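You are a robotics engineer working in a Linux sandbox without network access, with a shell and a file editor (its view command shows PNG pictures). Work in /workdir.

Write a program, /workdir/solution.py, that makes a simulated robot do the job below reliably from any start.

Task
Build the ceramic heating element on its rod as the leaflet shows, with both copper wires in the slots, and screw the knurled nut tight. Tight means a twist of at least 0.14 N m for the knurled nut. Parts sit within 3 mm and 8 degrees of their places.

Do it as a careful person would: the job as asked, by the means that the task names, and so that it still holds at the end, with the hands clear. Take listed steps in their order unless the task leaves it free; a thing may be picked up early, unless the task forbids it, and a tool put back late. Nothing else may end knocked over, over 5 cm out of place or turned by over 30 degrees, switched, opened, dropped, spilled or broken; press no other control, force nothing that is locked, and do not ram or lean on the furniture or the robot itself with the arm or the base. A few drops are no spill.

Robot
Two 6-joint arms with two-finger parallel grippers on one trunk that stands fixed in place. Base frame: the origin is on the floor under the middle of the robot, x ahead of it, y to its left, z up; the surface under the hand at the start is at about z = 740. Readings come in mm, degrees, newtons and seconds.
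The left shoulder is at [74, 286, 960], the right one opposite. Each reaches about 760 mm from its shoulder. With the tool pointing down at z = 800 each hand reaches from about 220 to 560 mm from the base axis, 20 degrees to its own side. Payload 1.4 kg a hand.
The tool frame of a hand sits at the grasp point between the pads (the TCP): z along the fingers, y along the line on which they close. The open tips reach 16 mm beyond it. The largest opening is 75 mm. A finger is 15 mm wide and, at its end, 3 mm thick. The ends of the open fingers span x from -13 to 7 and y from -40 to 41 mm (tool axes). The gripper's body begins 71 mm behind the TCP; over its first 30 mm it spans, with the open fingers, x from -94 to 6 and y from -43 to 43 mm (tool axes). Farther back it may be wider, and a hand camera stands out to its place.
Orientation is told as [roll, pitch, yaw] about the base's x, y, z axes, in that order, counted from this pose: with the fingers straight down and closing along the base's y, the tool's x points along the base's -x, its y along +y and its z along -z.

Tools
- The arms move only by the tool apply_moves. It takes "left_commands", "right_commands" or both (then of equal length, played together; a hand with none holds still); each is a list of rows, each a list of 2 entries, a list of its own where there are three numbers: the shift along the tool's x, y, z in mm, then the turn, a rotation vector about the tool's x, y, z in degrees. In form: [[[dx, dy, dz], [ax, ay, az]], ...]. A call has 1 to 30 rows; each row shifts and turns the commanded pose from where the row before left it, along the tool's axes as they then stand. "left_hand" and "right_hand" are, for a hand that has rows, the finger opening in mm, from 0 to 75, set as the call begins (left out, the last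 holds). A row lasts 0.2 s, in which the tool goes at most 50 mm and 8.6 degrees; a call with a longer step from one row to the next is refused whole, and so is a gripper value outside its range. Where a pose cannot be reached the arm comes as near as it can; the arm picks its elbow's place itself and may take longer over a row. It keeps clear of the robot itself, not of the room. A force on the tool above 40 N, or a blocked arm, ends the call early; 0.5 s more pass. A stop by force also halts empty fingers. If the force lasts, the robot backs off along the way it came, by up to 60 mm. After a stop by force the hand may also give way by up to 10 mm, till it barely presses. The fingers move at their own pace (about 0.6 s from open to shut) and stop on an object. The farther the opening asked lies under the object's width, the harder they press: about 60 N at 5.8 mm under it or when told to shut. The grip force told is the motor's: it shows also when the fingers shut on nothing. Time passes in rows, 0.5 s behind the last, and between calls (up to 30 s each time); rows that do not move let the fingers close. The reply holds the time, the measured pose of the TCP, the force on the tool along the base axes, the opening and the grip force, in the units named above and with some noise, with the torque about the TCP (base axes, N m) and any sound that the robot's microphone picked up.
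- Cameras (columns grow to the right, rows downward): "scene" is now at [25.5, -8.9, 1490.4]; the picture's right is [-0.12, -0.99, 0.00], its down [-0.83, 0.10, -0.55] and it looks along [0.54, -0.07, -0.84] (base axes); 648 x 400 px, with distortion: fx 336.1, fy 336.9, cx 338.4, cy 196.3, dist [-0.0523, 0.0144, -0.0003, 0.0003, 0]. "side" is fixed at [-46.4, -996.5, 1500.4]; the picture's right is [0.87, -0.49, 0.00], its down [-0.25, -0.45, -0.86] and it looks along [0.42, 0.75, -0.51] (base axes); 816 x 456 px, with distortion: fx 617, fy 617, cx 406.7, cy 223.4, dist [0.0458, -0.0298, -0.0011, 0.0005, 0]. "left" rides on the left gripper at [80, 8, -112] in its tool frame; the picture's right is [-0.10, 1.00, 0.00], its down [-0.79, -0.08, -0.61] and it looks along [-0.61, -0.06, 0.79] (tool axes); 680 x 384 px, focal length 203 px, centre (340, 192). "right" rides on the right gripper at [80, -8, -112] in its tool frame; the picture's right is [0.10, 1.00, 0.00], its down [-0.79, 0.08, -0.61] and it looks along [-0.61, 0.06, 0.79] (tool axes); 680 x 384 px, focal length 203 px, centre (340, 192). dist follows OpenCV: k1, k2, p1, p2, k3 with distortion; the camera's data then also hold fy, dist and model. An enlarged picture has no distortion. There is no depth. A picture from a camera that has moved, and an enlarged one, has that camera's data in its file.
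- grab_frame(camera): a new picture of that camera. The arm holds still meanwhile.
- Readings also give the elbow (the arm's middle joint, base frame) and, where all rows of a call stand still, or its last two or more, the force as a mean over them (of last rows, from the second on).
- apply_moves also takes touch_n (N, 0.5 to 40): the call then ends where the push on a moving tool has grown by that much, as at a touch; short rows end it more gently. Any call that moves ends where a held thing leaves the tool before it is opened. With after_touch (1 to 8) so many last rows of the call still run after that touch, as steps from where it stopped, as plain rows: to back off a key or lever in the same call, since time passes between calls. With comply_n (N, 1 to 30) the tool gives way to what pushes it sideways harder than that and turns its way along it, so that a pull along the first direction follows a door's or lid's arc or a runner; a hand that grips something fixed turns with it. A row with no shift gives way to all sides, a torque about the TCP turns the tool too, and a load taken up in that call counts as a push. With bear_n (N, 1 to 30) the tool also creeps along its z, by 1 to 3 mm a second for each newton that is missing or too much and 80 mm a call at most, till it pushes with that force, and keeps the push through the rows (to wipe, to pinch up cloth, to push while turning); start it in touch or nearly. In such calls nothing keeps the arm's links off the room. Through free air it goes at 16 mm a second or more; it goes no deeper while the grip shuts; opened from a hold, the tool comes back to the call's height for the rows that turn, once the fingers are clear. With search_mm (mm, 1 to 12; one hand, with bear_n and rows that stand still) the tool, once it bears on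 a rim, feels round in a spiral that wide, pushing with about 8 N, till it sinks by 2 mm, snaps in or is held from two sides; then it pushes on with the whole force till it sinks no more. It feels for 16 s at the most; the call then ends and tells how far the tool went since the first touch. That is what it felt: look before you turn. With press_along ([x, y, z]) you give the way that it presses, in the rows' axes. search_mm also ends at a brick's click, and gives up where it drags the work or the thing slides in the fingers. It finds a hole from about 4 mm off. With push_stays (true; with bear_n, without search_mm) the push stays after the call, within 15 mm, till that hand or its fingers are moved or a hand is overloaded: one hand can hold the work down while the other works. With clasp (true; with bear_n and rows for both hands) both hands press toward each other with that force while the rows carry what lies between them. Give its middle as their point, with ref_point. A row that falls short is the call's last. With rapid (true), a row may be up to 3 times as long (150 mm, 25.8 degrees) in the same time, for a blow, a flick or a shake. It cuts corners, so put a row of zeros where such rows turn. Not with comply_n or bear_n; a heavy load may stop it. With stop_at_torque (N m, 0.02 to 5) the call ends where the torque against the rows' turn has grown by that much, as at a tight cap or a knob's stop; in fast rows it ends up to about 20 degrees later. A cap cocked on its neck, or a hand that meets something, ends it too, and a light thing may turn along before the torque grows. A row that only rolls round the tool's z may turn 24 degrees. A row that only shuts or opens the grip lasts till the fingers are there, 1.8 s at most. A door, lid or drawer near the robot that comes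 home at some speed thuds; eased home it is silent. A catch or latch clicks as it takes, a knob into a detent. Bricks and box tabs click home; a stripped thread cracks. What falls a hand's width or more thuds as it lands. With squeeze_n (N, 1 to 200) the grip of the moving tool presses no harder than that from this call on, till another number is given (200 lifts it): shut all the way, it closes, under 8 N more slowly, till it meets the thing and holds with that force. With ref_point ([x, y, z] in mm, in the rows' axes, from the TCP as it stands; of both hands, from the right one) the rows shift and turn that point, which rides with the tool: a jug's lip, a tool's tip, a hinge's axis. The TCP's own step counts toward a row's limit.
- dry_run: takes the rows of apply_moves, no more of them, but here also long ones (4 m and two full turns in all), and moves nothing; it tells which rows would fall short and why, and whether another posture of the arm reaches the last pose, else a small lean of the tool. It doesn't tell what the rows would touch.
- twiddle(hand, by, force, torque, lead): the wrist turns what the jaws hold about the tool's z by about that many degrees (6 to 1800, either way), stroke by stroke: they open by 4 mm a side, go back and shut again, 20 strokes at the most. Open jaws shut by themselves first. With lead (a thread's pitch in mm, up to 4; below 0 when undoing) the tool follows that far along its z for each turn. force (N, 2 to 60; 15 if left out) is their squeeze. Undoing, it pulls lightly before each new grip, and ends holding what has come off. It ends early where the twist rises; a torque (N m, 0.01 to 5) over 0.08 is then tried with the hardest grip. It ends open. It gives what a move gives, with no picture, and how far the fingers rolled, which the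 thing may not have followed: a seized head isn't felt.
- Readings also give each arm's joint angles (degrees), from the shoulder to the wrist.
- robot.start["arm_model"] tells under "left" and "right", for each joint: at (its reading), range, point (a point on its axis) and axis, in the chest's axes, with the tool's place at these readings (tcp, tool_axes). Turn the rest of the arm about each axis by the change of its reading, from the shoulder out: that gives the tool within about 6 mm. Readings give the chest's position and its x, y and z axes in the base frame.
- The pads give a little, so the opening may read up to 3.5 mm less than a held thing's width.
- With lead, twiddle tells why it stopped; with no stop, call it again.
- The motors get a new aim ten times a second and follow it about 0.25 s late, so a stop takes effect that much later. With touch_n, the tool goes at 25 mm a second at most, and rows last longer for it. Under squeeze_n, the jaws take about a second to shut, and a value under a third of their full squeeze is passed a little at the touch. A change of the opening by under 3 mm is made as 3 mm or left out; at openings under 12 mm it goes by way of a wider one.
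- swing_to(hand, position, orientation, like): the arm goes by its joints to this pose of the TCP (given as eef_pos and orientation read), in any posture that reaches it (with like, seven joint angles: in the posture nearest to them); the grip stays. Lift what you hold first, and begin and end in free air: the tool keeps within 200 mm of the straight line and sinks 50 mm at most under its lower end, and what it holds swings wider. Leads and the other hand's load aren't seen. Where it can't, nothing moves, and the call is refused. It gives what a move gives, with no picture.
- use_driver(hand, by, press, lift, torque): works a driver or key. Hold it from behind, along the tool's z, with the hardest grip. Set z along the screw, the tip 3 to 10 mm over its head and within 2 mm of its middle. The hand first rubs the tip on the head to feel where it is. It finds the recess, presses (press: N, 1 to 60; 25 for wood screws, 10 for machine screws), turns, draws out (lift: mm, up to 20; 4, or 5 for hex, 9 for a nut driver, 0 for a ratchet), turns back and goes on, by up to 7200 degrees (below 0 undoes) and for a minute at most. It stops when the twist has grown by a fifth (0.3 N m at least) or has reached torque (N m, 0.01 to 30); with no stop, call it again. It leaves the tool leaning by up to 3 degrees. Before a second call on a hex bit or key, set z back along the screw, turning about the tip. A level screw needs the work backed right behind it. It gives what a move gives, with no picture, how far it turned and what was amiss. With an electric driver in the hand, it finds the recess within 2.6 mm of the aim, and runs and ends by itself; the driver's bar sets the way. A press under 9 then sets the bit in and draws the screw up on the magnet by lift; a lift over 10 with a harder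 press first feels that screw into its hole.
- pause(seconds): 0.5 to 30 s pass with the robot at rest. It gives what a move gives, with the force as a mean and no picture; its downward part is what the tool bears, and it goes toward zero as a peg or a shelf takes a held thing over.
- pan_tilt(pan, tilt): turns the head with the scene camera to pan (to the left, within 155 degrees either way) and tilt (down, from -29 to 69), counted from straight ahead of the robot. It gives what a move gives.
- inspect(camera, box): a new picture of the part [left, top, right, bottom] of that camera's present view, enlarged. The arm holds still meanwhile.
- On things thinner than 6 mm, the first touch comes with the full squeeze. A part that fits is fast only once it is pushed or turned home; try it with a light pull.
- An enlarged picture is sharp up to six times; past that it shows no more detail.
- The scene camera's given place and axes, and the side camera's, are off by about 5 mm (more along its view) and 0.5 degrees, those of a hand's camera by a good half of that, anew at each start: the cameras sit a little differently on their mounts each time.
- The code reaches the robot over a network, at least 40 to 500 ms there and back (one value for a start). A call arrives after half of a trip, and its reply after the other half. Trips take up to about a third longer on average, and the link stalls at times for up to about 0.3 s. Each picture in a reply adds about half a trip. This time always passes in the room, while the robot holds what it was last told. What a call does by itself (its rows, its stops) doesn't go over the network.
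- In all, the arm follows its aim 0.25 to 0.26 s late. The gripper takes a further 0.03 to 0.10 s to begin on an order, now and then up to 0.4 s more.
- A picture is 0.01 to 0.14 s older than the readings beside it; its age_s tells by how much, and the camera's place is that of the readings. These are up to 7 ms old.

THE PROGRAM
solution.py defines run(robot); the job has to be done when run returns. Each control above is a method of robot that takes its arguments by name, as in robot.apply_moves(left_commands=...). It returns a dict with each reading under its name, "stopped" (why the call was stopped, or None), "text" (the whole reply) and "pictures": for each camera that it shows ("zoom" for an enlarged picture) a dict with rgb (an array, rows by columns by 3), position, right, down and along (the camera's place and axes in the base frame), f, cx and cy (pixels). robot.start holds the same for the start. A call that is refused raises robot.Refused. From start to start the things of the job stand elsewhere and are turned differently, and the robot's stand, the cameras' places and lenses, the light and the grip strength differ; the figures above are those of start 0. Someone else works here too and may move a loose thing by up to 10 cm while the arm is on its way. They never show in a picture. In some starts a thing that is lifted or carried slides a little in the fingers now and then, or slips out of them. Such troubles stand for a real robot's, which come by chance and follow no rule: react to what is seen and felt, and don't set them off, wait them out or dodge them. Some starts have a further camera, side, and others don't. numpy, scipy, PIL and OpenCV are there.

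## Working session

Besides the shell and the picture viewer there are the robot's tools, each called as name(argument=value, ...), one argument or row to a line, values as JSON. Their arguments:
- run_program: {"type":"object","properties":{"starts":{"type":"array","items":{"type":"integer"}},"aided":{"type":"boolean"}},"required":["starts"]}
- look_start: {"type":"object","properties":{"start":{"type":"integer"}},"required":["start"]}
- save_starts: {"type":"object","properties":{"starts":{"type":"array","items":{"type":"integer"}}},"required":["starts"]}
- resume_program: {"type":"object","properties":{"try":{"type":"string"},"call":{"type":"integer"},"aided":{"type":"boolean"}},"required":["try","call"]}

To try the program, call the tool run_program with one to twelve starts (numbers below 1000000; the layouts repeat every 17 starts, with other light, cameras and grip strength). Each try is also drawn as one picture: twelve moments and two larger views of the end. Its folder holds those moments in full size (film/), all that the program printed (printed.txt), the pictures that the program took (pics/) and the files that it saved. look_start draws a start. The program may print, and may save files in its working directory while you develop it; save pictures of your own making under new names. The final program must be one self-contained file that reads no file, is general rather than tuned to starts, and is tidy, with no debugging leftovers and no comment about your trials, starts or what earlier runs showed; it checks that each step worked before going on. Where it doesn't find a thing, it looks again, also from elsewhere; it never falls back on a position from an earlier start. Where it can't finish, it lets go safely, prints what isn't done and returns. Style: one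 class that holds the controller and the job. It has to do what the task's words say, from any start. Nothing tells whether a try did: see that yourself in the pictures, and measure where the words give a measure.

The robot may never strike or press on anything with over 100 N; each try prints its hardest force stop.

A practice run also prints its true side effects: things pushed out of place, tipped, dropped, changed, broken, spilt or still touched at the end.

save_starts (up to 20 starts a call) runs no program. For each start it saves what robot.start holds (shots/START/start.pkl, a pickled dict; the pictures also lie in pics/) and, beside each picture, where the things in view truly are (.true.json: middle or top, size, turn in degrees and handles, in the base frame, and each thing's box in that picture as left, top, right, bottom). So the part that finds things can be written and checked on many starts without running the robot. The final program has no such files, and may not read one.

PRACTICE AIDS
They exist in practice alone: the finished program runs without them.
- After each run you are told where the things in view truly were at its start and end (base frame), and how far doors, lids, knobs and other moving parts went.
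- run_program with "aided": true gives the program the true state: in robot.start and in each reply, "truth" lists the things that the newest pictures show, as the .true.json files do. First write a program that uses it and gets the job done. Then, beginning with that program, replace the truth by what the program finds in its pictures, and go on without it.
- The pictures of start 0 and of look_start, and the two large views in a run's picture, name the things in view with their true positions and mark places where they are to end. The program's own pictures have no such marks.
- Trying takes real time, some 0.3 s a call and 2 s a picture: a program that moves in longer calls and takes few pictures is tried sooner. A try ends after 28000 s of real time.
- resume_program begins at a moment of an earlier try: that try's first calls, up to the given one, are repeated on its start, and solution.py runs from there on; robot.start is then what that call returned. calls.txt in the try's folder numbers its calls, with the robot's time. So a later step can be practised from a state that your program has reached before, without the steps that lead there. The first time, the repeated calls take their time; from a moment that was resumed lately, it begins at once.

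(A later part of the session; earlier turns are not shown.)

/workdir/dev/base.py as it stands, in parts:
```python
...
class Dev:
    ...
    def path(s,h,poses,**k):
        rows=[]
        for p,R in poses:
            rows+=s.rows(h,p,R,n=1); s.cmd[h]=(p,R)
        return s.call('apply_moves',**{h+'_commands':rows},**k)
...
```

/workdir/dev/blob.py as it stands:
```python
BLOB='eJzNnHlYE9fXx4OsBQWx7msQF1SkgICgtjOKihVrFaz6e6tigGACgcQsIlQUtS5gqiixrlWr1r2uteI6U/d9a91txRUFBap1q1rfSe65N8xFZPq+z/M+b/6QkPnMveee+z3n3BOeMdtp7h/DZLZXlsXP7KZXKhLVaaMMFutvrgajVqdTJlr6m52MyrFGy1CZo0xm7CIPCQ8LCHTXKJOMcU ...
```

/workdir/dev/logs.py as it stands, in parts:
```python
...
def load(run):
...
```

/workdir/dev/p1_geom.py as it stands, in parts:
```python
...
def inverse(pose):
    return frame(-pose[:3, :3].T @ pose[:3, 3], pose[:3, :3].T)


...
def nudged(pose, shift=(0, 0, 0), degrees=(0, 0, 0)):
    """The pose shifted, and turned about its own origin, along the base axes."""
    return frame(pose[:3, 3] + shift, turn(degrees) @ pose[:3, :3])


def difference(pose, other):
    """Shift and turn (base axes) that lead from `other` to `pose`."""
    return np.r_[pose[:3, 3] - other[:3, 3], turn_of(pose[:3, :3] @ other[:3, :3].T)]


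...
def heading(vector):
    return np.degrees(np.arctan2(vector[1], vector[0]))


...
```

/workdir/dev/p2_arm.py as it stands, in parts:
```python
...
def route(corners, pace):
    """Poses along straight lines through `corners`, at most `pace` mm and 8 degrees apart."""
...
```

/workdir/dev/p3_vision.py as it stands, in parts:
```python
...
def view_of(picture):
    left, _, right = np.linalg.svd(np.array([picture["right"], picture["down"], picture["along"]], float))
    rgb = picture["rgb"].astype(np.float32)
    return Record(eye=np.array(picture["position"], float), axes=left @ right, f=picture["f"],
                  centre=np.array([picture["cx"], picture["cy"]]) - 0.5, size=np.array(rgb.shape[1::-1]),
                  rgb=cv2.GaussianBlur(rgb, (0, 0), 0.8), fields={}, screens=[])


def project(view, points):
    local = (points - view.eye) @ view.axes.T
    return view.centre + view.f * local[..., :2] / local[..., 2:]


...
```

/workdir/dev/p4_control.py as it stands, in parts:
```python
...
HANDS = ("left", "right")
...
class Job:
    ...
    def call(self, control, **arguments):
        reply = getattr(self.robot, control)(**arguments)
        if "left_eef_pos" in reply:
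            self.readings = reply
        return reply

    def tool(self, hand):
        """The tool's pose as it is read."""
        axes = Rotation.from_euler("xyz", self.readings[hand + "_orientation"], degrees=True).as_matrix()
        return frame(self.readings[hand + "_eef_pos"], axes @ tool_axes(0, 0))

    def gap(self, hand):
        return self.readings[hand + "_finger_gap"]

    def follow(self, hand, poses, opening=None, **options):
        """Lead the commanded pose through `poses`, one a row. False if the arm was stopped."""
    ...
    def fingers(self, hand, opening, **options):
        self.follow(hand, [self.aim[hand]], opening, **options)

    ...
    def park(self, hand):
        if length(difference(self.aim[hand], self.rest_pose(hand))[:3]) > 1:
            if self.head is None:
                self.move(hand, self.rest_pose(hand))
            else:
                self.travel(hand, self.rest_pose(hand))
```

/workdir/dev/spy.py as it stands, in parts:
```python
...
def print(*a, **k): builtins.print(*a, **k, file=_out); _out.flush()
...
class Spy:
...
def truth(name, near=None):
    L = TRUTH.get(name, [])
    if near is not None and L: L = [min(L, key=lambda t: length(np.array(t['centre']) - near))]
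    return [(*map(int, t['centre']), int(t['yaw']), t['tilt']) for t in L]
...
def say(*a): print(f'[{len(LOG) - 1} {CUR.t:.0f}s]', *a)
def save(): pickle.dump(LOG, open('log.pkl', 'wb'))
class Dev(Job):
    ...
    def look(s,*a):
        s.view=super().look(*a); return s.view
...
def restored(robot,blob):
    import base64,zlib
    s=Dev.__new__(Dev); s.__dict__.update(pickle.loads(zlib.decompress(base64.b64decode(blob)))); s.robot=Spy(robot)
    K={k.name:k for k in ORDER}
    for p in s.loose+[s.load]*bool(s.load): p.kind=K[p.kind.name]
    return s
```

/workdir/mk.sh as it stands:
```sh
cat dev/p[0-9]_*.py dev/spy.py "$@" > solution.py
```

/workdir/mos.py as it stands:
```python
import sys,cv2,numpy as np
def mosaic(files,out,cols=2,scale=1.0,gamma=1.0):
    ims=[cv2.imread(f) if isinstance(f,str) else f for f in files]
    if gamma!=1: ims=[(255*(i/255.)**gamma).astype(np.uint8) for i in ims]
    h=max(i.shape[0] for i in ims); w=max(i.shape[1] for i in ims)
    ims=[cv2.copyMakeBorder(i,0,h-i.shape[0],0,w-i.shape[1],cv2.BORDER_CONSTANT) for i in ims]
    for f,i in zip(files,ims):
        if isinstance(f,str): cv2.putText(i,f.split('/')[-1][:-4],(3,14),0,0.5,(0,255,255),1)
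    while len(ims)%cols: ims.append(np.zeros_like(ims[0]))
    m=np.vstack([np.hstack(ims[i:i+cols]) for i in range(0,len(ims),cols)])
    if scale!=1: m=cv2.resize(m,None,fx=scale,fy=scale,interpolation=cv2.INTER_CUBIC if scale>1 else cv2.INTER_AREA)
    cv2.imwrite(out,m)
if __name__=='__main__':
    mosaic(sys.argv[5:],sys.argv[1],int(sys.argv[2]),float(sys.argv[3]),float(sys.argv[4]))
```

```bash
cd /workdir; cat dev/spy.py; cat dev/e9.py; cat dev/e12.py; cat blob.py
```

```text
# ================================================================ development harness
import pickle, builtins, time, traceback
np.set_printoptions(precision=2, suppress=True, linewidth=220)
_out = open('out.txt', 'w')
def print(*a, **k): builtins.print(*a, **k, file=_out); _out.flush()
LOG = []; TRUTH = {}; CUR = Record(t=0)
class Spy:
    def __init__(s, robot):
        s._r = robot; s.start = robot.start; s.Refused = robot.Refused; s.note('start', {}, robot.start)
    def note(s, name, k, r):
        LOG.append((name, k, {a: b for a, b in r.items() if a != 'pictures'},
                    {c: {a: (b if a != 'rgb' else cv2.imencode('.jpg', b[..., ::-1], [1, 96, cv2.IMWRITE_JPEG_SAMPLING_FACTOR, cv2.IMWRITE_JPEG_SAMPLING_FACTOR_444])[1]) for a, b in p.items()} for c, p in r.get('pictures', {}).items()}))
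        CUR.t = r.get('t', CUR.t)
        if r.get('stopped'): print('  !! stopped', len(LOG) - 1, name, r['stopped'])
        txt = r.get('text', '')
        for line in txt.split('\n'):
            if 'sound' in line.lower() or 'hear' in line.lower(): print('  !! sound', len(LOG) - 1, line)
        for n in {t['name'] for t in r.get('truth', [])}: TRUTH[n] = [t for t in r['truth'] if t['name'] == n]
    def __getattr__(s, name):
        def f(**k):
            r = getattr(s._r, name)(**k); s.note(name, k, r); return r
        return f
def truth(name, near=None):
    L = TRUTH.get(name, [])
    if near is not None and L: L = [min(L, key=lambda t: length(np.array(t['centre']) - near))]
    return [(*map(int, t['centre']), int(t['yaw']), t['tilt']) for t in L]
def overlay(view, *mp):
    im = (255 * (view.rgb[..., ::-1] / view.rgb.max()) ** .7).astype(np.uint8).copy()
    for m, pose in mp:
        for q in outline(view, m, pose)[1]: cv2.circle(im, tuple(np.round(q * 16).astype(int)), 10, (0, 255, 0), -1, cv2.LINE_AA, 4)
    return im[::-1, ::-1].copy() if view.axes[1, 2] > 0 else im
def pic(name, view, *mp): cv2.imwrite(f'v{len(LOG) - 1:04d}_{name}.jpg', overlay(view, *mp))
def say(*a): print(f'[{len(LOG) - 1} {CUR.t:.0f}s]', *a)
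def save(): pickle.dump(LOG, open('log.pkl', 'wb'))
class Dev(Job):
    def show(s,h,tag=''):
        r=s.readings; say(tag,h[0],s.tool(h)[:3,3],'err',difference(s.tool(h),s.aim[h]),'F',r[h+'_force'],'M',r[h+'_moment'],'gap',r[h+'_finger_gap'],r[h+'_finger_force'])
    def look(s,*a):
        s.view=super().look(*a); return s.view
    def sight(s,hand,kind,expected,*a):
        f=super().sight(hand,kind,expected,*a); pic(kind.name[-4:].strip(),s.view,(kind.model,f.pose))
        say('sight',hand[0],kind.name,round(f.score,2),difference(f.pose,expected),'grip',f.grip[:3,3],'gap',s.gap(hand),truth(kind.name,f.pose[:3,3])); return f
    def note_rod(s,view,model,fit):
        pic('rod',view,(model,fit.pose)); say('  rod fit',round(fit.score,2),difference(fit.pose,s.head))
    def note_top(s,view,model,fit):
        pic('top',view,(model,fit.pose)); say('  top fit',round(fit.score,2),difference(fit.head,s.head))
    def sight_tip(s,hand,*a):
        h=super().sight_tip(hand,*a); say('  tip moved',difference(h,a[0])[:3])
        if h is not None and s.load:
            P=s.view.tool@s.load.grip; T=truth(s.load.kind.name,P[:3,3]); TH=truth('element head')
            rel=s.head[:3,:3]@place(inverse(h),P[:3,3]); a=heading(s.tool(hand)[:3,2])
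            if T and TH: say('ROD',hand[0],'az',round(a),'rel',rel,'err(fwd,left,up)',turn([0,0,-a])@(rel-(np.array(T[0][:3])-TH[0][:3]-[0,0,81])),TH[0])
        return h
    def dip(s,hand,*a):
        T=s.load and truth(s.load.kind.name,s.tool(hand)[:3,3]); super().dip(hand,*a)
        if s.load: say('dip',T,'->',truth(s.load.kind.name,s.tool(hand)[:3,3]),truth('element head'))
    def settle(s,hand,*a):
        n=len(LOG); ok=super().settle(hand,*a); say('settle',len(LOG)-n,ok,difference(s.tool(hand),a[0])); return ok
    def plan(s,part):
        t=time.time(); p=super().plan(part)
        if p is None: say('no plan'); return p
        T=part.pose@p.hold; say('plan',part.kind.name,part.pose[:3,3],p.hand,'yaw',round(heading(T[:3,2])),'lean',round(angle(T[:3,2],-UP)),'cost',round(p.cost,1),inverse(p.hold)[:3,3],round(time.time()-t,1)); return p
    def truth_survey(s):
        K={k.name:k for k in ORDER}; s.head=s.head if s.head is not None else frame([520,TRUTH['end disc'][0]['centre'][1]+210,914],turn([0,0,-90]))
        s.loose=[Record(kind=K[n],pose=frame(t['centre'],turn([0,0,t['yaw']]))) for n in K for t in TRUTH.get(n,[]) if length(np.array(t['centre'][:2])-s.head[:2,3])>10]
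        if not s.posts: s.posts=[p.pose[:3,3] for p in s.loose if p.kind in (DISC,WASHER)]
    def snap(s):
        d={k:v for k,v in s.__dict__.items() if k not in('robot','view')}
        d['readings']={k:v for k,v in d['readings'].items() if k!='pictures'}
        d['lenses']={k:Record(**{a:b for a,b in v.__dict__.items() if a!='rgb'}) for k,v in d['lenses'].items()}
        pickle.dump(d,open(f'state_{len(LOG)-1:04d}.pkl','wb')); say('snap')
    def fingerpic(s,h,tag,span=55):
        T=s.tool(h); v=s.look(h,place(T,[3,0,10]),span); im=(255*(v.rgb[...,::-1]/v.rgb.max())**.6).astype(np.uint8).copy()
        cv2.imwrite(f'v{len(LOG)-1:04d}_{tag}.jpg',im[::-1,::-1]); return v
def restored(robot,blob):
    import base64,zlib
    s=Dev.__new__(Dev); s.__dict__.update(pickle.loads(zlib.decompress(base64.b64decode(blob)))); s.robot=Spy(robot)
    K={k.name:k for k in ORDER}
    for p in s.loose+[s.load]*bool(s.load): p.kind=K[p.kind.name]
    return s
def run(robot):
    s=Dev(Spy(robot))
    try:
        for h in HANDS: s.park(h)
        s.call('pan_tilt',pan=0,tilt=55); s.call('grab_frame',camera='scene'); s.truth_survey()
        for K in ORDER:
            for attempt in range(2):
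                part=min((p for p in s.loose if p.kind is K),key=lambda p:length(p.pose[:3,3]-s.head[:3,3]))
                plan=s.plan(part)
                if s.pick(part,plan): break
                say('PICK FAILED'); s.load=None; s.move(plan.hand,nudged(s.aim[plan.hand],50*UP),opening=60); s.park(plan.hand); s.call('grab_frame',camera='scene'); s.truth_survey()
            else: break
            s.snap()
            if K is NUT: break
            head=s.thread()
            if head is None: say('THREAD FAILED'); break
            h=s.load.hand; s.slide_home(head); s.stacked+=1
            s.sight_rod(h,head,12); say('DONE',K.name,truth(K.name,s.head[:3,3]),truth('element head'))
    except Exception: print(traceback.format_exc())
    save()
def tr(s,tag,h):
    r=s.readings; n=TRUTH['knurled nut'][0]
    say(tag,'yaw',round(heading(s.tool(h)[:3,2]),1),'lag',round(difference(s.tool(h),s.aim[h])[5],1),'F',r[h+'_force'],'Mz',r[h+'_moment'][2],'gap',s.gap(h),r[h+'_finger_force'],'| nut',n['centre'][2],n['yaw'],n['tilt'],truth('element head')[0][3:])
def run(robot):
    s=restored(robot,BLOB)
    try:
        h=s.load.hand; kind=NUT
        hold=inverse(s.load.grip); outward=heading(s.head[:3,3]-s.arms[h].points[0])
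        def at(head,gap,yaw):
            T=head@s.seat(kind,gap)@hold
            return head@s.seat(kind,gap)@frame(axes=turn([0,0,yaw-heading(T[:3,2])]))@hold
        y0=outward+48
        s.travel(h,at(s.head,30,y0)); s.check_load(); head=s.sight_rod(h,s.head,24)
        s.move(h,at(head,19,y0),pace=8); s.settle(h,at(head,11,y0),1.8,2.5); s.check_load(); hold=inverse(s.load.grip)
        head=s.sight_tip(h,s.sight_rod(h,head,5))
        s.settle(h,at(head,6,y0),.6,2.5)
        s.dip(h,s.load_gap(head)+8); say('gap',s.load_gap(head))
        A=s.aim[h]@s.load.grip; B=A@frame(axes=turn([0,0,-96]))
        s.follow(h,[p@hold for p in route([A,B],30)]); tr(s,'first',h); say('gap',s.load_gap(head))
        s.load=None
        ideal=inverse(frame(axes=tool_axes(0,46))@frame(-np.array([3.,0,10])))@frame(-NUT.waist*UP)   # nut in tool
        A=A@hold@ideal; B=B@hold@ideal; hold=inverse(ideal); last=None
        def see(reach):
            f=s.sight(h,NUT,s.tool(h)@ideal,reach,70,(5,3))
            d=locate(s.view,COVERED_DISC,[f.pose@frame((0,0,-20))],6,(5,2)); gap=place(inverse(d.pose),f.pose[:3,3])[2]-17
            e=difference(s.view.tool@ideal,f.pose); e[5]=0
            return e,gap,d.score
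        for k in range(40):
            s.fingers(h,44); e,gap,sc=see(10); B=nudged(B,-.7*e[:3],-.5*e[3:]); say('END',k,e,'gap',round(gap,2),round(sc,2),truth('knurled nut'))
            s.follow(h,[p@hold for p in route([s.aim[h]@ideal,A],30)])
            for j in range(4):
                e,gap,sc=see(10); A=nudged(A,-.7*e[:3],-.5*e[3:]); say('START',k,e,'gap',round(gap,2),round(sc,2))
                if length(e[:2])<3 and abs(e[2])<2.2: break
                s.ease(h,A@hold)
            if gap<.45: break
            s.fingers(h,0,squeeze_n=15)
            s.follow(h,[p@hold for p in route([s.aim[h]@ideal,B],30)],stop_at_torque=.2); tr(s,'stroke',h)
        s.A,s.B,s.ideal,s.h=A,B,ideal,h; s.snap()
    except Exception: print(traceback.format_exc())
    save()
import sys,base64,zlib
open('/workdir/dev/blob.py','w').write('BLOB=%r\n'%base64.b64encode(zlib.compress(open(sys.argv[1],'rb').read())).decode())
```

```bash
cd /workdir; ls runs/017_start1 | grep -v '^v0' ; tail -8 runs/017_start1/calls.txt; head -3 runs/017_start1/calls.txt; tail -22 runs/017_start1/out.txt; cat runs/017_start1/printed.txt | tail; cat dev/lib.py dev/logs.py
```

```text
calls.txt
film
film.png
log.pkl
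out.txt
pics
printed.txt
solution.py
state_0260.pkl
507 968.2 s apply_moves
508 968.4 s inspect
509 970.8 s apply_moves
510 971.0 s inspect
511 974.9 s apply_moves
512 975.0 s inspect
513 978.9 s apply_moves
514 979.0 s inspect
1 2.8 s apply_moves
2 4.2 s apply_moves
3 5.4 s pan_tilt
[240 943s] sight r knurled nut 0.73 [-0.81  0.89  0.   -0.19 -0.14  0.02] grip [ 4.86  0.34 10.7 ] gap 44.3 [(520, 0, 908, 119, 0)]
[240 943s] END 21 [ 0.67 -0.53  0.1   0.11  0.21  0.  ] gap 1.42 0.75 [(520, 0, 908, 119, 0)]
[242 947s] sight r knurled nut 0.79 [ 1.41 -0.36 -5.17 -0.38  0.36  0.02] grip [ 7.63 -1.89 14.8 ] gap 44.3 [(520, 0, 908, 119, 0)]
[242 947s] START 21 [-1.68  0.14  5.04  0.18 -0.49  0.  ] gap 0.68 0.75
[244 951s] sight r knurled nut 0.74 [-0.92 -0.68  0.07 -0.22 -0.26  0.01] grip [ 4.43  0.86 10.64] gap 44.3 [(520, 0, 908, 119, 0)]
[244 951s] START 21 [ 0.92  0.37 -0.27  0.04  0.15  0.  ] gap 0.72 0.76
[246 957s] stroke yaw -19.3 lag 0.3 F [-1.4, -2.6, 0.4] Mz 0.07 gap 23.0 12.9 | nut 908.0 29.0 0 (-91, 0)
[248 958s] sight r knurled nut 0.72 [ 0.67  0.31 -0.23  0.02  0.09 -0.01] grip [ 3.89  0.47 11.78] gap 44.3 [(520, 0, 908, 29, 0)]
[248 958s] END 22 [-0.76 -0.26  0.25 -0.07 -0.09  0.  ] gap 1.11 0.76 [(520, 0, 908, 29, 0)]
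[250 962s] sight r knurled nut 0.75 [ 0.55 -2.18 -1.29 -0.58  0.19  0.03] grip [ 6.23 -1.19 10.48] gap 44.3 [(520, 0, 908, 29, 0)]
[250 962s] START 22 [-0.79  2.08  0.98  0.36 -0.25  0.  ] gap 0.53 0.75
  !! stopped 252 apply_moves stopped in row 9 (right hand): the torque grew by the amount asked; the commanded pose is now the measured one
[252 967s] stroke yaw 18.0 lag 0.0 F [1.0, 0.7, -0.1] Mz -0.04 gap 23.8 16.7 | nut 908.0 -20.0 0 (-91, 0)
[254 968s] sight r knurled nut 0.69 [ 0.6  -0.91 -0.1  -0.17  0.42 -0.01] grip [ 4.28 -1.18 11.63] gap 43.9 [(520, 0, 908, -20, 0)]
[254 968s] END 23 [-0.64  1.03  0.34  0.03 -0.37  0.  ] gap 0.86 0.8 [(520, 0, 908, -20, 0)]
[256 971s] sight r knurled nut 0.79 [-0.95  1.74 -5.04 -0.23  0.11  0.01] grip [ 6.64  0.87 16.08] gap 43.9 [(520, 0, 908, -20, 0)]
[256 971s] START 23 [ 0.79 -1.93  5.12  0.05 -0.28  0.  ] gap 0.34 0.74
[258 975s] sight r knurled nut 0.77 [-3.56  3.    5.15  0.01 -0.77  0.  ] grip [-1.05  3.99  9.53] gap 43.9 [(520, 0, 908, -20, 0)]
[258 975s] START 23 [ 3.19 -3.16 -5.13 -0.22  0.66  0.  ] gap 0.42 0.74
[260 979s] sight r knurled nut 0.75 [-0.37  0.09  1.9  -0.16 -0.44  0.01] grip [2.49 0.21 9.92] gap 43.9 [(520, 0, 908, -20, 0)]
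[260 979s] START 23 [ 0.03 -0.35 -2.12 -0.08  0.35  0.  ] gap 0.39 0.74
[260 979s] snap
import sys; sys.path.insert(0,'/workdir/dev'); sys.path.insert(0,'/workdir')
from logs import *; from mos import mosaic
import glob as _g
exec(compile(''.join(open(_f).read() for _f in sorted(_g.glob('/workdir/dev/p[0-9]_*.py'))),'/workdir/solution.py','exec'))
np.set_printoptions(precision=2,suppress=True,linewidth=220)
def overlay(view, *mp):
    im = (255 * (view.rgb[..., ::-1] / view.rgb.max()) ** .7).astype(np.uint8).copy()
    for m, pose in mp:
        for q in outline(view, m, pose)[1]: cv2.circle(im, tuple(np.round(q * 16).astype(int)), 10, (0, 255, 0), -1, cv2.LINE_AA, 4)
    return im[::-1, ::-1].copy() if view.axes[1, 2] > 0 else im
def tool_at(L,i,h):
    r=[e[2] for e in L[:i+1] if h+'_eef_pos' in e[2]][-1]
    return frame(r[h+'_eef_pos'],Rotation.from_euler('xyz',r[h+'_orientation'],degrees=True).as_matrix()@np.diag([-1,1,-1.]))
def true_at(L,i,name):
    for e in L[i::-1]:
        T=[t for t in e[2].get('truth',[]) if t['name']==name]
        if T: return T
def replay(L):
    """commanded poses after each call"""
    s=L[0][2]; chest=frame(s['chest position'],np.array(s['chest axes']).T)
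    arms={h:arm_of(s['arm_model'][h],chest) for h in ('left','right')}
    aim={h:tool_at(L,0,h) for h in arms}; out=[]
    for i,e in enumerate(L):
        rows={}
        for h in arms:
            if h+'_commands' in e[1]:
                rows[h]=[]
                for d,w in e[1][h+'_commands']: aim[h]=aim[h]@frame(d,turn(w)); rows[h].append(aim[h])
                if e[2]['stopped']: aim[h]=tool_at(L,i,h)
        out.append(rows)
    return arms,out
import pickle,cv2,numpy as np,glob
def load(run):
    L=pickle.load(open(glob.glob(f'/workdir/runs/{run}*')[0]+'/log.pkl','rb'))
    for e in L:
        for c,p in e[3].items():
            if 'rgb' in p and p['rgb'].ndim<3:
                jpg=p['rgb'].ravel()[0]==255; p['rgb']=cv2.imdecode(p['rgb'],1)
                if jpg: p['rgb']=p['rgb'][...,::-1].copy()
    return L
```

```bash
cd /workdir; python3 blob.py runs/017_start1/state_0260.pkl
cat > dev/e13.py <<'EOF'
def tr(s,tag,h):
    s.look(h,s.tool(h)[:3,3],200)
    r=s.readings; n=TRUTH['knurled nut'][0]
    say(tag,'yaw',round(heading(s.tool(h)[:3,2]),1),'lag',round(difference(s.tool(h),s.aim[h])[5],1),'F',r[h+'_force'],'M',r[h+'_moment'],'gap',s.gap(h),r[h+'_finger_force'],'| nut',n['centre'][2],n['yaw'],n['tilt'],truth('element head')[0][3:],truth('thick washer')[0][3:],truth('end disc')[0][3:])
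def run(robot):
    s=restored(robot,BLOB)
    try:
        h,A,B,ideal=s.h,s.A,s.B,s.ideal; hold=inverse(ideal)
        N=route([A,B],30); say(len(N))
        cur=A; way=difference(B,A)
        def at(deg): return nudged(A,way[:3]*deg/96,way[3:]*deg/96)@hold
        deg=0
        for sq,n in ((15,6),(25,6),(40,6),(60,6)):
            s.fingers(h,0,squeeze_n=sq); tr(s,f'closed {sq}',h)
            for k in range(n):
                deg+=4; s.follow(h,[at(deg)]*3); tr(s,f' {deg}',h)
        s.fingers(h,44); tr(s,'open',h)
    except Exception: print(traceback.format_exc())
    save()
EOF
sh mk.sh dev/blob.py dev/e13.py
```

```text
(no output)
```

resume_program(
  try="017_start1",
  call=514,
  aided=true,
)

```text
start 1: the program ran to its end; ended at 1023 s after 58 calls; force stops 0; side effects: none; picture: runs/018_start1/film.png
truly, at the start (base frame, mm): cold spacer middle [503.0, 117.0, 763.0], turned 6.0 degrees; wound bobbin middle [411.0, 176.0, 766.0], turned 101.0 degrees; wound bobbin middle [479.0, 189.0, 766.0], turned 7.0 degrees; wound bobbin middle [569.0, -74.0, 766.0], turned -65.0 degrees; end disc middle [550.0, -210.0, 767.0], turned -90.0 degrees; thick washer middle [460.0, -110.0, 763.0], turned -90.0 degrees; knurled nut middle [509.0, -163.0, 759.0], turned -168.0 degrees; blue t-shirt middle [472.0, -448.0, 784.0], its own corners (two of the hem, then the upper outer ends) [[378.0, -456.0, 743.0], [482.0, -429.0, 742.0], [391.0, -576.0, 752.0], [403.0, -388.0, 741.0]], the middle of its top edge [582.0, -479.0, 744.0], 12% lying open; element head middle [520.0, 0.0, 833.0], turned -90.0 degrees; element kit board middle [520.0, 0.0, 754.0], turned -90.0 degrees; folded blue t-shirt middle [381.0, -802.0, 769.0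], turned -89.0 degrees; folded blue t-shirt middle [387.0, -798.0, 749.0], turned -91.0 degrees
truly, at the end (base frame, mm): cold spacer middle [521.0, -1.0, 789.0], turned 88.0 degrees; wound bobbin middle [520.0, -1.0, 870.0], turned 91.0 degrees; wound bobbin middle [521.0, 0.0, 842.0], turned -91.0 degrees; wound bobbin middle [520.0, -1.0, 814.0], turned -90.0 degrees; end disc middle [520.0, -1.0, 890.0], turned -38.0 degrees; thick washer middle [520.0, -1.0, 898.0], turned -61.0 degrees; knurled nut middle [520.0, 0.0, 908.0], turned -28.0 degrees; element head middle [520.0, 0.0, 833.0], turned -91.0 degrees; element kit board middle [520.0, 0.0, 754.0], turned -90.0 degrees; dry element leaflet middle [783.0, 13.0, 873.0], turned -94.0 degrees
```

```bash
cd /workdir; cat runs/018_start1/out.txt; cat runs/018_start1/printed.txt
```

```text
[0 979s] 13
[2 981s] closed 15 yaw 83.6 lag 0.2 F [-0.8, 0.2, 1.0] M [0.03, -0.01, 0.01] gap 24.1 15.3 | nut 908.0 -20.0 0 (-91, 0) (-61, 0) (-38, 0)
[4 983s]  4 yaw 80.2 lag 0.6 F [0.5, 0.3, 1.2] M [0.0, -0.04, -0.01] gap 23.8 13.5 | nut 908.0 -19.0 0 (-91, 0) (-61, 0) (-38, 0)
[6 984s]  8 yaw 76.6 lag 1.0 F [1.8, 1.1, 0.1] M [-0.06, -0.04, 0.0] gap 23.4 11.8 | nut 908.0 -20.0 0 (-91, 0) (-61, 0) (-38, 0)
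[8 986s]  12 yaw 72.7 lag 1.6 F [2.5, 1.0, -0.6] M [-0.03, 0.0, 0.14] gap 23.4 11.5 | nut 908.0 -20.0 0 (-91, 0) (-61, 0) (-38, 0)
[10 987s]  16 yaw 68.4 lag 1.5 F [1.1, -0.3, 0.9] M [-0.02, -0.02, 0.13] gap 23.8 13.7 | nut 908.0 -20.0 0 (-91, 0) (-61, 0) (-38, 0)
[12 989s]  20 yaw 63.7 lag 1.5 F [1.4, 0.4, -1.1] M [-0.01, -0.01, 0.2] gap 24.1 16.4 | nut 908.0 -20.0 0 (-92, 0) (-61, 0) (-38, 0)
[14 990s]  24 yaw 59.6 lag 1.4 F [1.7, 1.5, 0.1] M [-0.02, -0.01, 0.16] gap 24.5 17.8 | nut 908.0 -20.0 0 (-92, 0) (-61, 0) (-38, 0)
[16 991s] closed 25 yaw 59.5 lag 1.4 F [0.7, 0.1, 0.5] M [-0.01, -0.01, 0.18] gap 24.5 21.8 | nut 908.0 -20.0 0 (-92, 0) (-61, 0) (-38, 0)
[18 993s]  28 yaw 55.5 lag 1.8 F [2.5, 0.7, -0.4] M [-0.03, -0.01, 0.17] gap 24.5 23.6 | nut 908.0 -20.0 0 (-92, 0) (-61, 0) (-38, 0)
[20 994s]  32 yaw 51.2 lag 1.5 F [1.5, -0.4, -0.3] M [-0.04, -0.01, 0.16] gap 24.5 24.2 | nut 908.0 -20.0 0 (-91, 0) (-61, 0) (-38, 0)
[22 996s]  36 yaw 46.4 lag 1.0 F [1.7, 1.1, 0.2] M [-0.03, 0.0, 0.12] gap 24.5 23.6 | nut 908.0 -20.0 0 (-91, 0) (-61, 0) (-38, 0)
[24 997s]  40 yaw 42.2 lag 1.2 F [1.3, 0.5, 1.3] M [-0.01, 0.0, 0.08] gap 24.5 22.7 | nut 908.0 -20.0 0 (-91, 0) (-61, 0) (-38, 0)
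[26 999s]  44 yaw 37.5 lag 0.9 F [2.0, 1.0, 0.2] M [-0.02, 0.02, 0.03] gap 24.1 20.9 | nut 908.0 -20.0 0 (-91, 0) (-61, 0) (-38, 0)
[28 1001s]  48 yaw 33.2 lag 0.8 F [0.8, 1.8, 0.0] M [-0.03, -0.01, -0.02] gap 23.4 20.5 | nut 908.0 -19.0 0 (-90, 0) (-60, 0) (-37, 0)
[30 1002s] closed 40 yaw 33.0 lag 0.6 F [1.5, 1.2, -0.1] M [-0.03, 0.01, -0.05] gap 23.4 33.4 | nut 908.0 -19.0 0 (-90, 0) (-60, 0) (-37, 0)
[32 1003s]  52 yaw 29.3 lag 1.2 F [1.2, 1.2, -0.1] M [-0.01, 0.01, 0.05] gap 23.0 31.9 | nut 908.0 -20.0 0 (-91, 0) (-61, 0) (-38, 0)
[34 1005s]  56 yaw 25.4 lag 2.0 F [0.6, -0.2, 0.1] M [0.04, -0.02, 0.22] gap 23.0 31.2 | nut 908.0 -23.0 1 (-91, 1) (-61, 1) (-38, 1)
[36 1006s]  60 yaw 21.2 lag 2.1 F [1.8, -0.4, 0.6] M [0.0, -0.08, 0.3] gap 23.0 32.0 | nut 908.0 -26.0 1 (-91, 1) (-61, 1) (-38, 1)
[38 1008s]  64 yaw 17.4 lag 2.7 F [1.1, -1.7, 0.4] M [-0.03, -0.07, 0.3] gap 23.0 31.7 | nut 908.0 -28.0 2 (-91, 2) (-61, 2) (-38, 2)
[40 1009s]  68 yaw 13.5 lag 3.1 F [0.0, -0.6, 0.3] M [-0.04, -0.03, 0.46] gap 23.0 32.1 | nut 908.0 -28.0 2 (-91, 2) (-61, 2) (-38, 2)
[42 1011s]  72 yaw 8.7 lag 2.9 F [-0.5, -1.1, -0.2] M [0.03, -0.01, 0.39] gap 23.8 35.1 | nut 908.0 -28.0 2 (-91, 2) (-61, 2) (-38, 2)
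[44 1012s] closed 60 yaw 8.7 lag 2.9 F [-0.2, -1.4, -0.4] M [0.06, -0.01, 0.42] gap 23.4 56.0 | nut 908.0 -28.0 2 (-91, 2) (-61, 2) (-38, 2)
[46 1014s]  76 yaw 5.1 lag 4.0 F [1.7, -2.1, -0.3] M [0.05, 0.05, 0.62] gap 23.8 56.9 | nut 908.0 -28.0 2 (-91, 2) (-61, 2) (-38, 2)
[48 1015s]  80 yaw 0.5 lag 3.9 F [1.3, -1.5, -0.8] M [0.05, 0.03, 0.52] gap 24.1 57.2 | nut 908.0 -28.0 2 (-91, 2) (-61, 2) (-38, 2)
[50 1017s]  84 yaw -4.7 lag 3.1 F [-1.0, -1.9, 0.7] M [0.06, 0.05, 0.42] gap 24.5 56.9 | nut 908.0 -28.0 2 (-91, 2) (-61, 2) (-38, 2)
[52 1018s]  88 yaw -9.0 lag 2.8 F [-0.6, -0.7, 0.5] M [0.0, 0.06, 0.33] gap 24.5 56.6 | nut 908.0 -28.0 1 (-91, 1) (-61, 1) (-38, 1)
[54 1020s]  92 yaw -14.0 lag 1.8 F [-0.7, -1.3, 0.3] M [0.05, 0.03, 0.2] gap 24.1 57.0 | nut 908.0 -28.0 1 (-91, 1) (-61, 1) (-38, 1)
[56 1021s]  96 yaw -18.8 lag 1.1 F [1.5, 1.5, -0.4] M [0.09, 0.07, -0.01] gap 23.8 56.7 | nut 908.0 -28.0 0 (-91, 0) (-61, 0) (-38, 0)
[58 1023s] open yaw -19.1 lag 0.8 F [0.0, 0.6, 0.0] M [0.02, 0.03, 0.01] gap 43.9 0.0 | nut 908.0 -28.0 0 (-91, 0) (-61, 0) (-38, 0)
```

```bash
cd /workdir; ls runs/005_start16/pics | head -40; cat dev/e3.py | head -40; ls shots/0 shots/0/pics; nproc; free -g
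```

```text
000_left.json
000_left.png
000_right.json
000_right.png
000_scene.json
000_scene.png
000_side.json
000_side.png
004_scene.json
004_scene.png
005_zoom.json
005_zoom.png
006_zoom.json
006_zoom.png
007_zoom.json
007_zoom.png
008_zoom.json
008_zoom.png
009_zoom.json
009_zoom.png
010_zoom.json
010_zoom.png
011_zoom.json
011_zoom.png
012_zoom.json
012_zoom.png
013_zoom.json
013_zoom.png
def run(robot):
    d=Dev(robot); h='right'
    d.move(h,[400,-250,950],tool(20,20))
    def shots(name,X,yaw,z=4,ls=((20,70),(45,40))):
        for lean,up in ls:
            d.move(h,np.array(X)+[0,0,up],tool(yaw,lean))
            d.zoom(h,X,z); d.log[-1][2]['target']=(name,X)
        d.move(h,np.array(X)+[0,0,90],tool(yaw,30))
    shots('disc',[550,-210,767],10,ls=((20,60),(45,35),(58,30)))
    shots('washer',[460,-110,763],40,5,ls=((20,50),(45,30),(58,28)))
    shots('nut',[505,-90,759],40,5,ls=((20,50),(45,35),(58,35)))
    shots('spacer',[567,-76,763],30)
    d.move(h,[480,-80,960],tool(30,35))
    for yaw in (-10,30,70):
        d.move(h,[520,0,950],tool(yaw,42))
        for X,z in (([520,0,850],1.6),([520,0,895],5),([520,0,780],5)):
            d.zoom(h,X,z); d.log[-1][2]['target']=('head',X)
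    d.move(h,[300,-400,980],tool(0,10))
    h='left'
    d.move(h,[450,250,900],tool(-20,20))
    shots('bobbin',[620,64,766],-25,ls=((30,70),(45,40)))
    shots('bobbin',[467,259,766],-5)
    d.save()
shots/0:
pics
start.pkl

shots/0/pics:
000_left.json
000_left.png
000_left.true.json
000_right.json
000_right.png
000_right.true.json
000_scene.json
000_scene.png
000_scene.true.json
000_side.json
000_side.png
000_side.true.json
2
               total        used        free      shared  buff/cache   available
Mem:               3           0           3           0           0           3
Swap:              0           0           0
```

```bash
cd /workdir; python3 mos.py /tmp/m.png 2 1 1 runs/005_start{0,9,10,16}/pics/004_scene.png runs/005_start{0,9,10,16}/pics/005_zoom.png; cat runs/005_start16/solution.py | tail -22; cat runs/005_start16/pics/005_zoom.json
```

```text
        else:
            c=s.cams[cam]; H,W=c['rgb'].shape[:2]
        u,v=proj(c,X); w,hh=W/z/2,H/z/2
        u=np.clip(u,w,W-w);v=np.clip(v,hh,H-hh)
        return s.call('inspect',camera=cam,box=[float(u-w),float(v-hh),float(u+w),float(v+hh)])['pictures']['zoom']
    def things(s,name):
        return [t for t in s.r['truth'] if t['name']==name]
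    def save(s): pickle.dump(s.log,open('log.pkl','wb'))
def run(robot):
    d=Dev(robot)
    L=d.rows('left',np.array([230,470,1000.]),tool(0,0),n=16); R=d.rows('right',np.array([230,-470,1000.]),tool(0,0),n=16)
    d.call('apply_moves',left_commands=L,right_commands=R)
    d.call('pan_tilt',pan=0,tilt=55)
    T=d.call('grab_frame',camera='scene')['truth']
    y=[t for t in T if t['name']=='thick washer'][0]['centre'][1]+110
    T=[t for t in T if t['name']!='element head']+[dict(name='element head',centre=[520,y,833],yaw=-90,tilt=0)]
    f=d.cams['scene']['f']
    d.zoom('scene',[520,y,770],680/f)
    for t in T:
        if t['name'] in('cold spacer','wound bobbin','end disc','thick washer','knurled nut','element head'):
            d.zoom('scene',t['centre'],6); d.log[-1][2]['target']=t
    d.save()
{"position": [28.2, -0.1, 1492.8], "right": [-0.0017, -1.0, 0.0], "down": [-0.8188, 0.0014, -0.574], "along": [0.574, -0.001, -0.8188], "f": 666.1, "cx": 285.3, "cy": 189.2, "age_s": 0.038}[ WARN:0@0.021] global loadsave.cpp:275 findDecoder imread_('runs/005_start9/pics/004_scene.png'): can't open/read file: check file path/integrity
[ WARN:0@0.021] global loadsave.cpp:275 findDecoder imread_('runs/005_start10/pics/004_scene.png'): can't open/read file: check file path/integrity
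Traceback (most recent call last):
  File "/workdir/mos.py", line 14, in <module>
    mosaic(sys.argv[5:],sys.argv[1],int(sys.argv[2]),float(sys.argv[3]),float(sys.argv[4]))
    ~~~~~~^^^^^^^^^^^^^^^^^^^^^^^^^^^^^^^^^^^^^^^^^^^^^^^^^^^^^^^^^^^^^^^^^^^^^^^^^^^^^^^^^
  File "/workdir/mos.py", line 5, in mosaic
    h=max(i.shape[0] for i in ims); w=max(i.shape[1] for i in ims)
  File "/workdir/mos.py", line 5, in <genexpr>
    h=max(i.shape[0] for i in ims); w=max(i.shape[1] for i in ims)
          ^^^^^^^
AttributeError: 'NoneType' object has no attribute 'shape'
```

View /tmp/m.png

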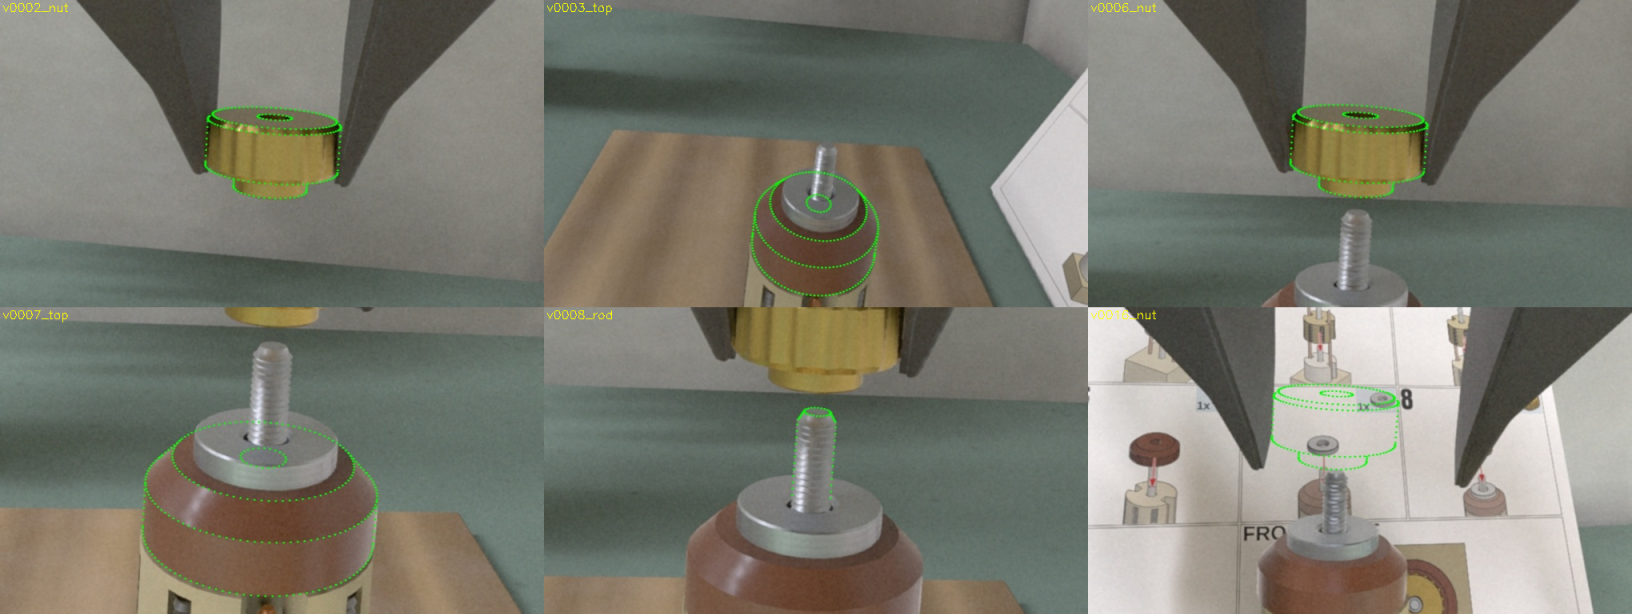

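```bash
cd /workdir; ls runs/005_start9/pics | grep png | tr '\n' ' '; python3 - <<'EOF'
import sys; sys.path.insert(0,'dev')
from lib import *
fs=[]
for n in (0,9,10,16):
    L=pickle.load(open(f'runs/005_start{n}/log.pkl','rb'))
    print([ (e[0],list(e[3])) for e in L][:7])
    g=[e for e in L if e[0]=='grab_frame'][0]; z=[e for e in L if e[0]=='inspect'][0]
    for k,p in (('a',g[3]['scene']),('b',z[3]['zoom'])):
        im=p['rgb']; im=cv2.imdecode(im,1) if im.ndim<3 else im
        cv2.imwrite(f'/tmp/s{n}{k}.png',im[...,::-1]); fs.append(f'/tmp/s{n}{k}.png')
    print({k:v for k,v in g[3]['scene'].items() if k!='rgb'})
mosaic(fs,'/tmp/m.png',2,1,1)
EOF
```

```text
000_left.png 000_right.png 000_scene.png 000_side.png 003_scene.png 004_zoom.png 005_zoom.png 006_zoom.png 007_zoom.png 008_zoom.png 009_zoom.png 010_zoom.png 011_zoom.png 012_zoom.png [('apply_moves', []), ('pan_tilt', []), ('grab_frame', ['scene']), ('inspect', ['zoom']), ('inspect', ['zoom']), ('inspect', ['zoom']), ('inspect', ['zoom'])]Traceback (most recent call last):
  File "<stdin>", line 9, in <module>
KeyError: 'rgb'
```

View /tmp/m.png

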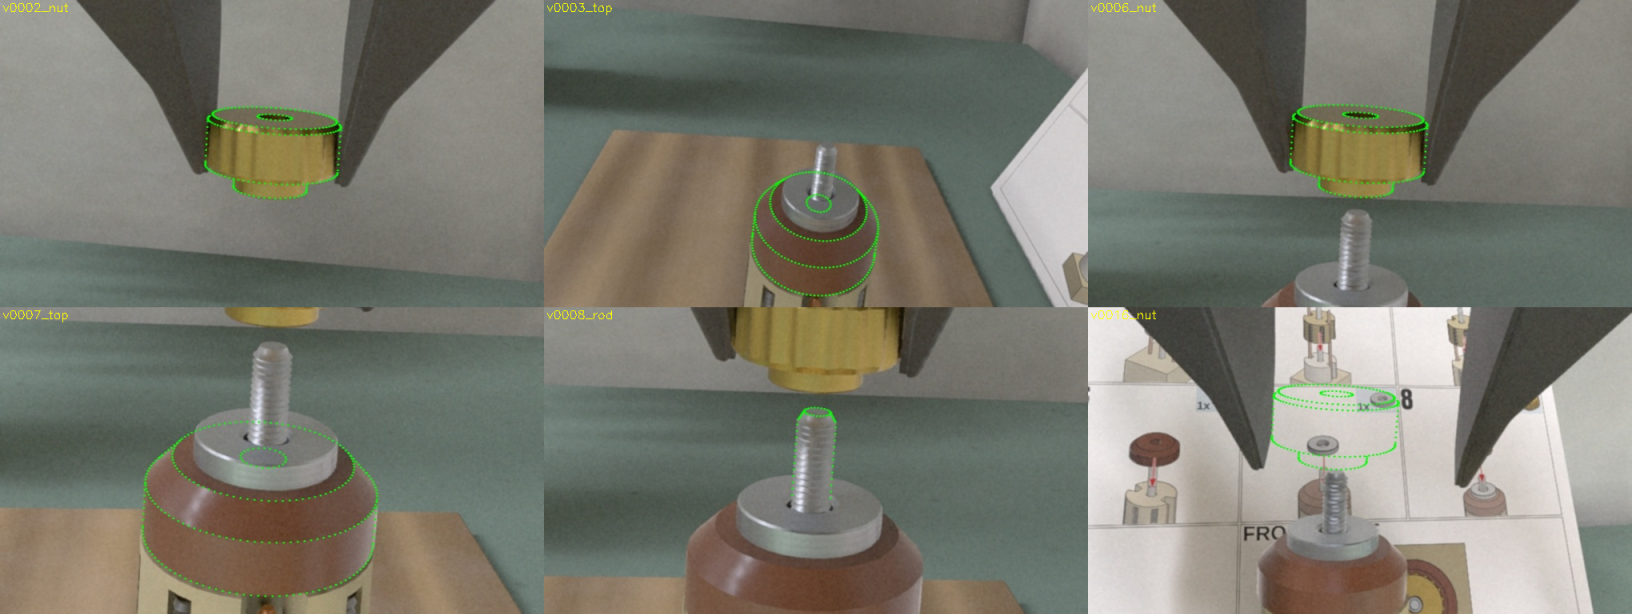

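```bash
cd /workdir; cat > dev/e14.py <<'EOF'
def run(robot):
    s=Dev(Spy(robot))
    try:
        for h in HANDS: s.park(h)
        s.call('pan_tilt',pan=0,tilt=55); p=s.call('grab_frame',camera='scene')['pictures']['scene']
        lens=view_of(p); say({k:v for k,v in p.items() if k!='rgb'})
        C=np.array([[x,y,z] for x,z in ((270,740),(780,740)) for y in (-520,520)]+[[520,0,930]],float)
        q=project(lens,C); lo=np.maximum(q.min(0),0); hi=np.minimum(q.max(0),lens.size); t=np.array([108,66.])
        n=np.ceil((hi-lo)/t).astype(int); say(lo,hi,n)
        for j in range(n[1]):
            for i in range(n[0]):
                a=np.round(lo+(hi-lo-t)*[i/(n[0]-1),j/(n[1]-1)])
                s.call('inspect',camera='scene',box=np.r_[a,a+t].tolist())
    except Exception: print(traceback.format_exc())
    save()
EOF
sh mk.sh dev/e14.py
```

```text
(no output)
```

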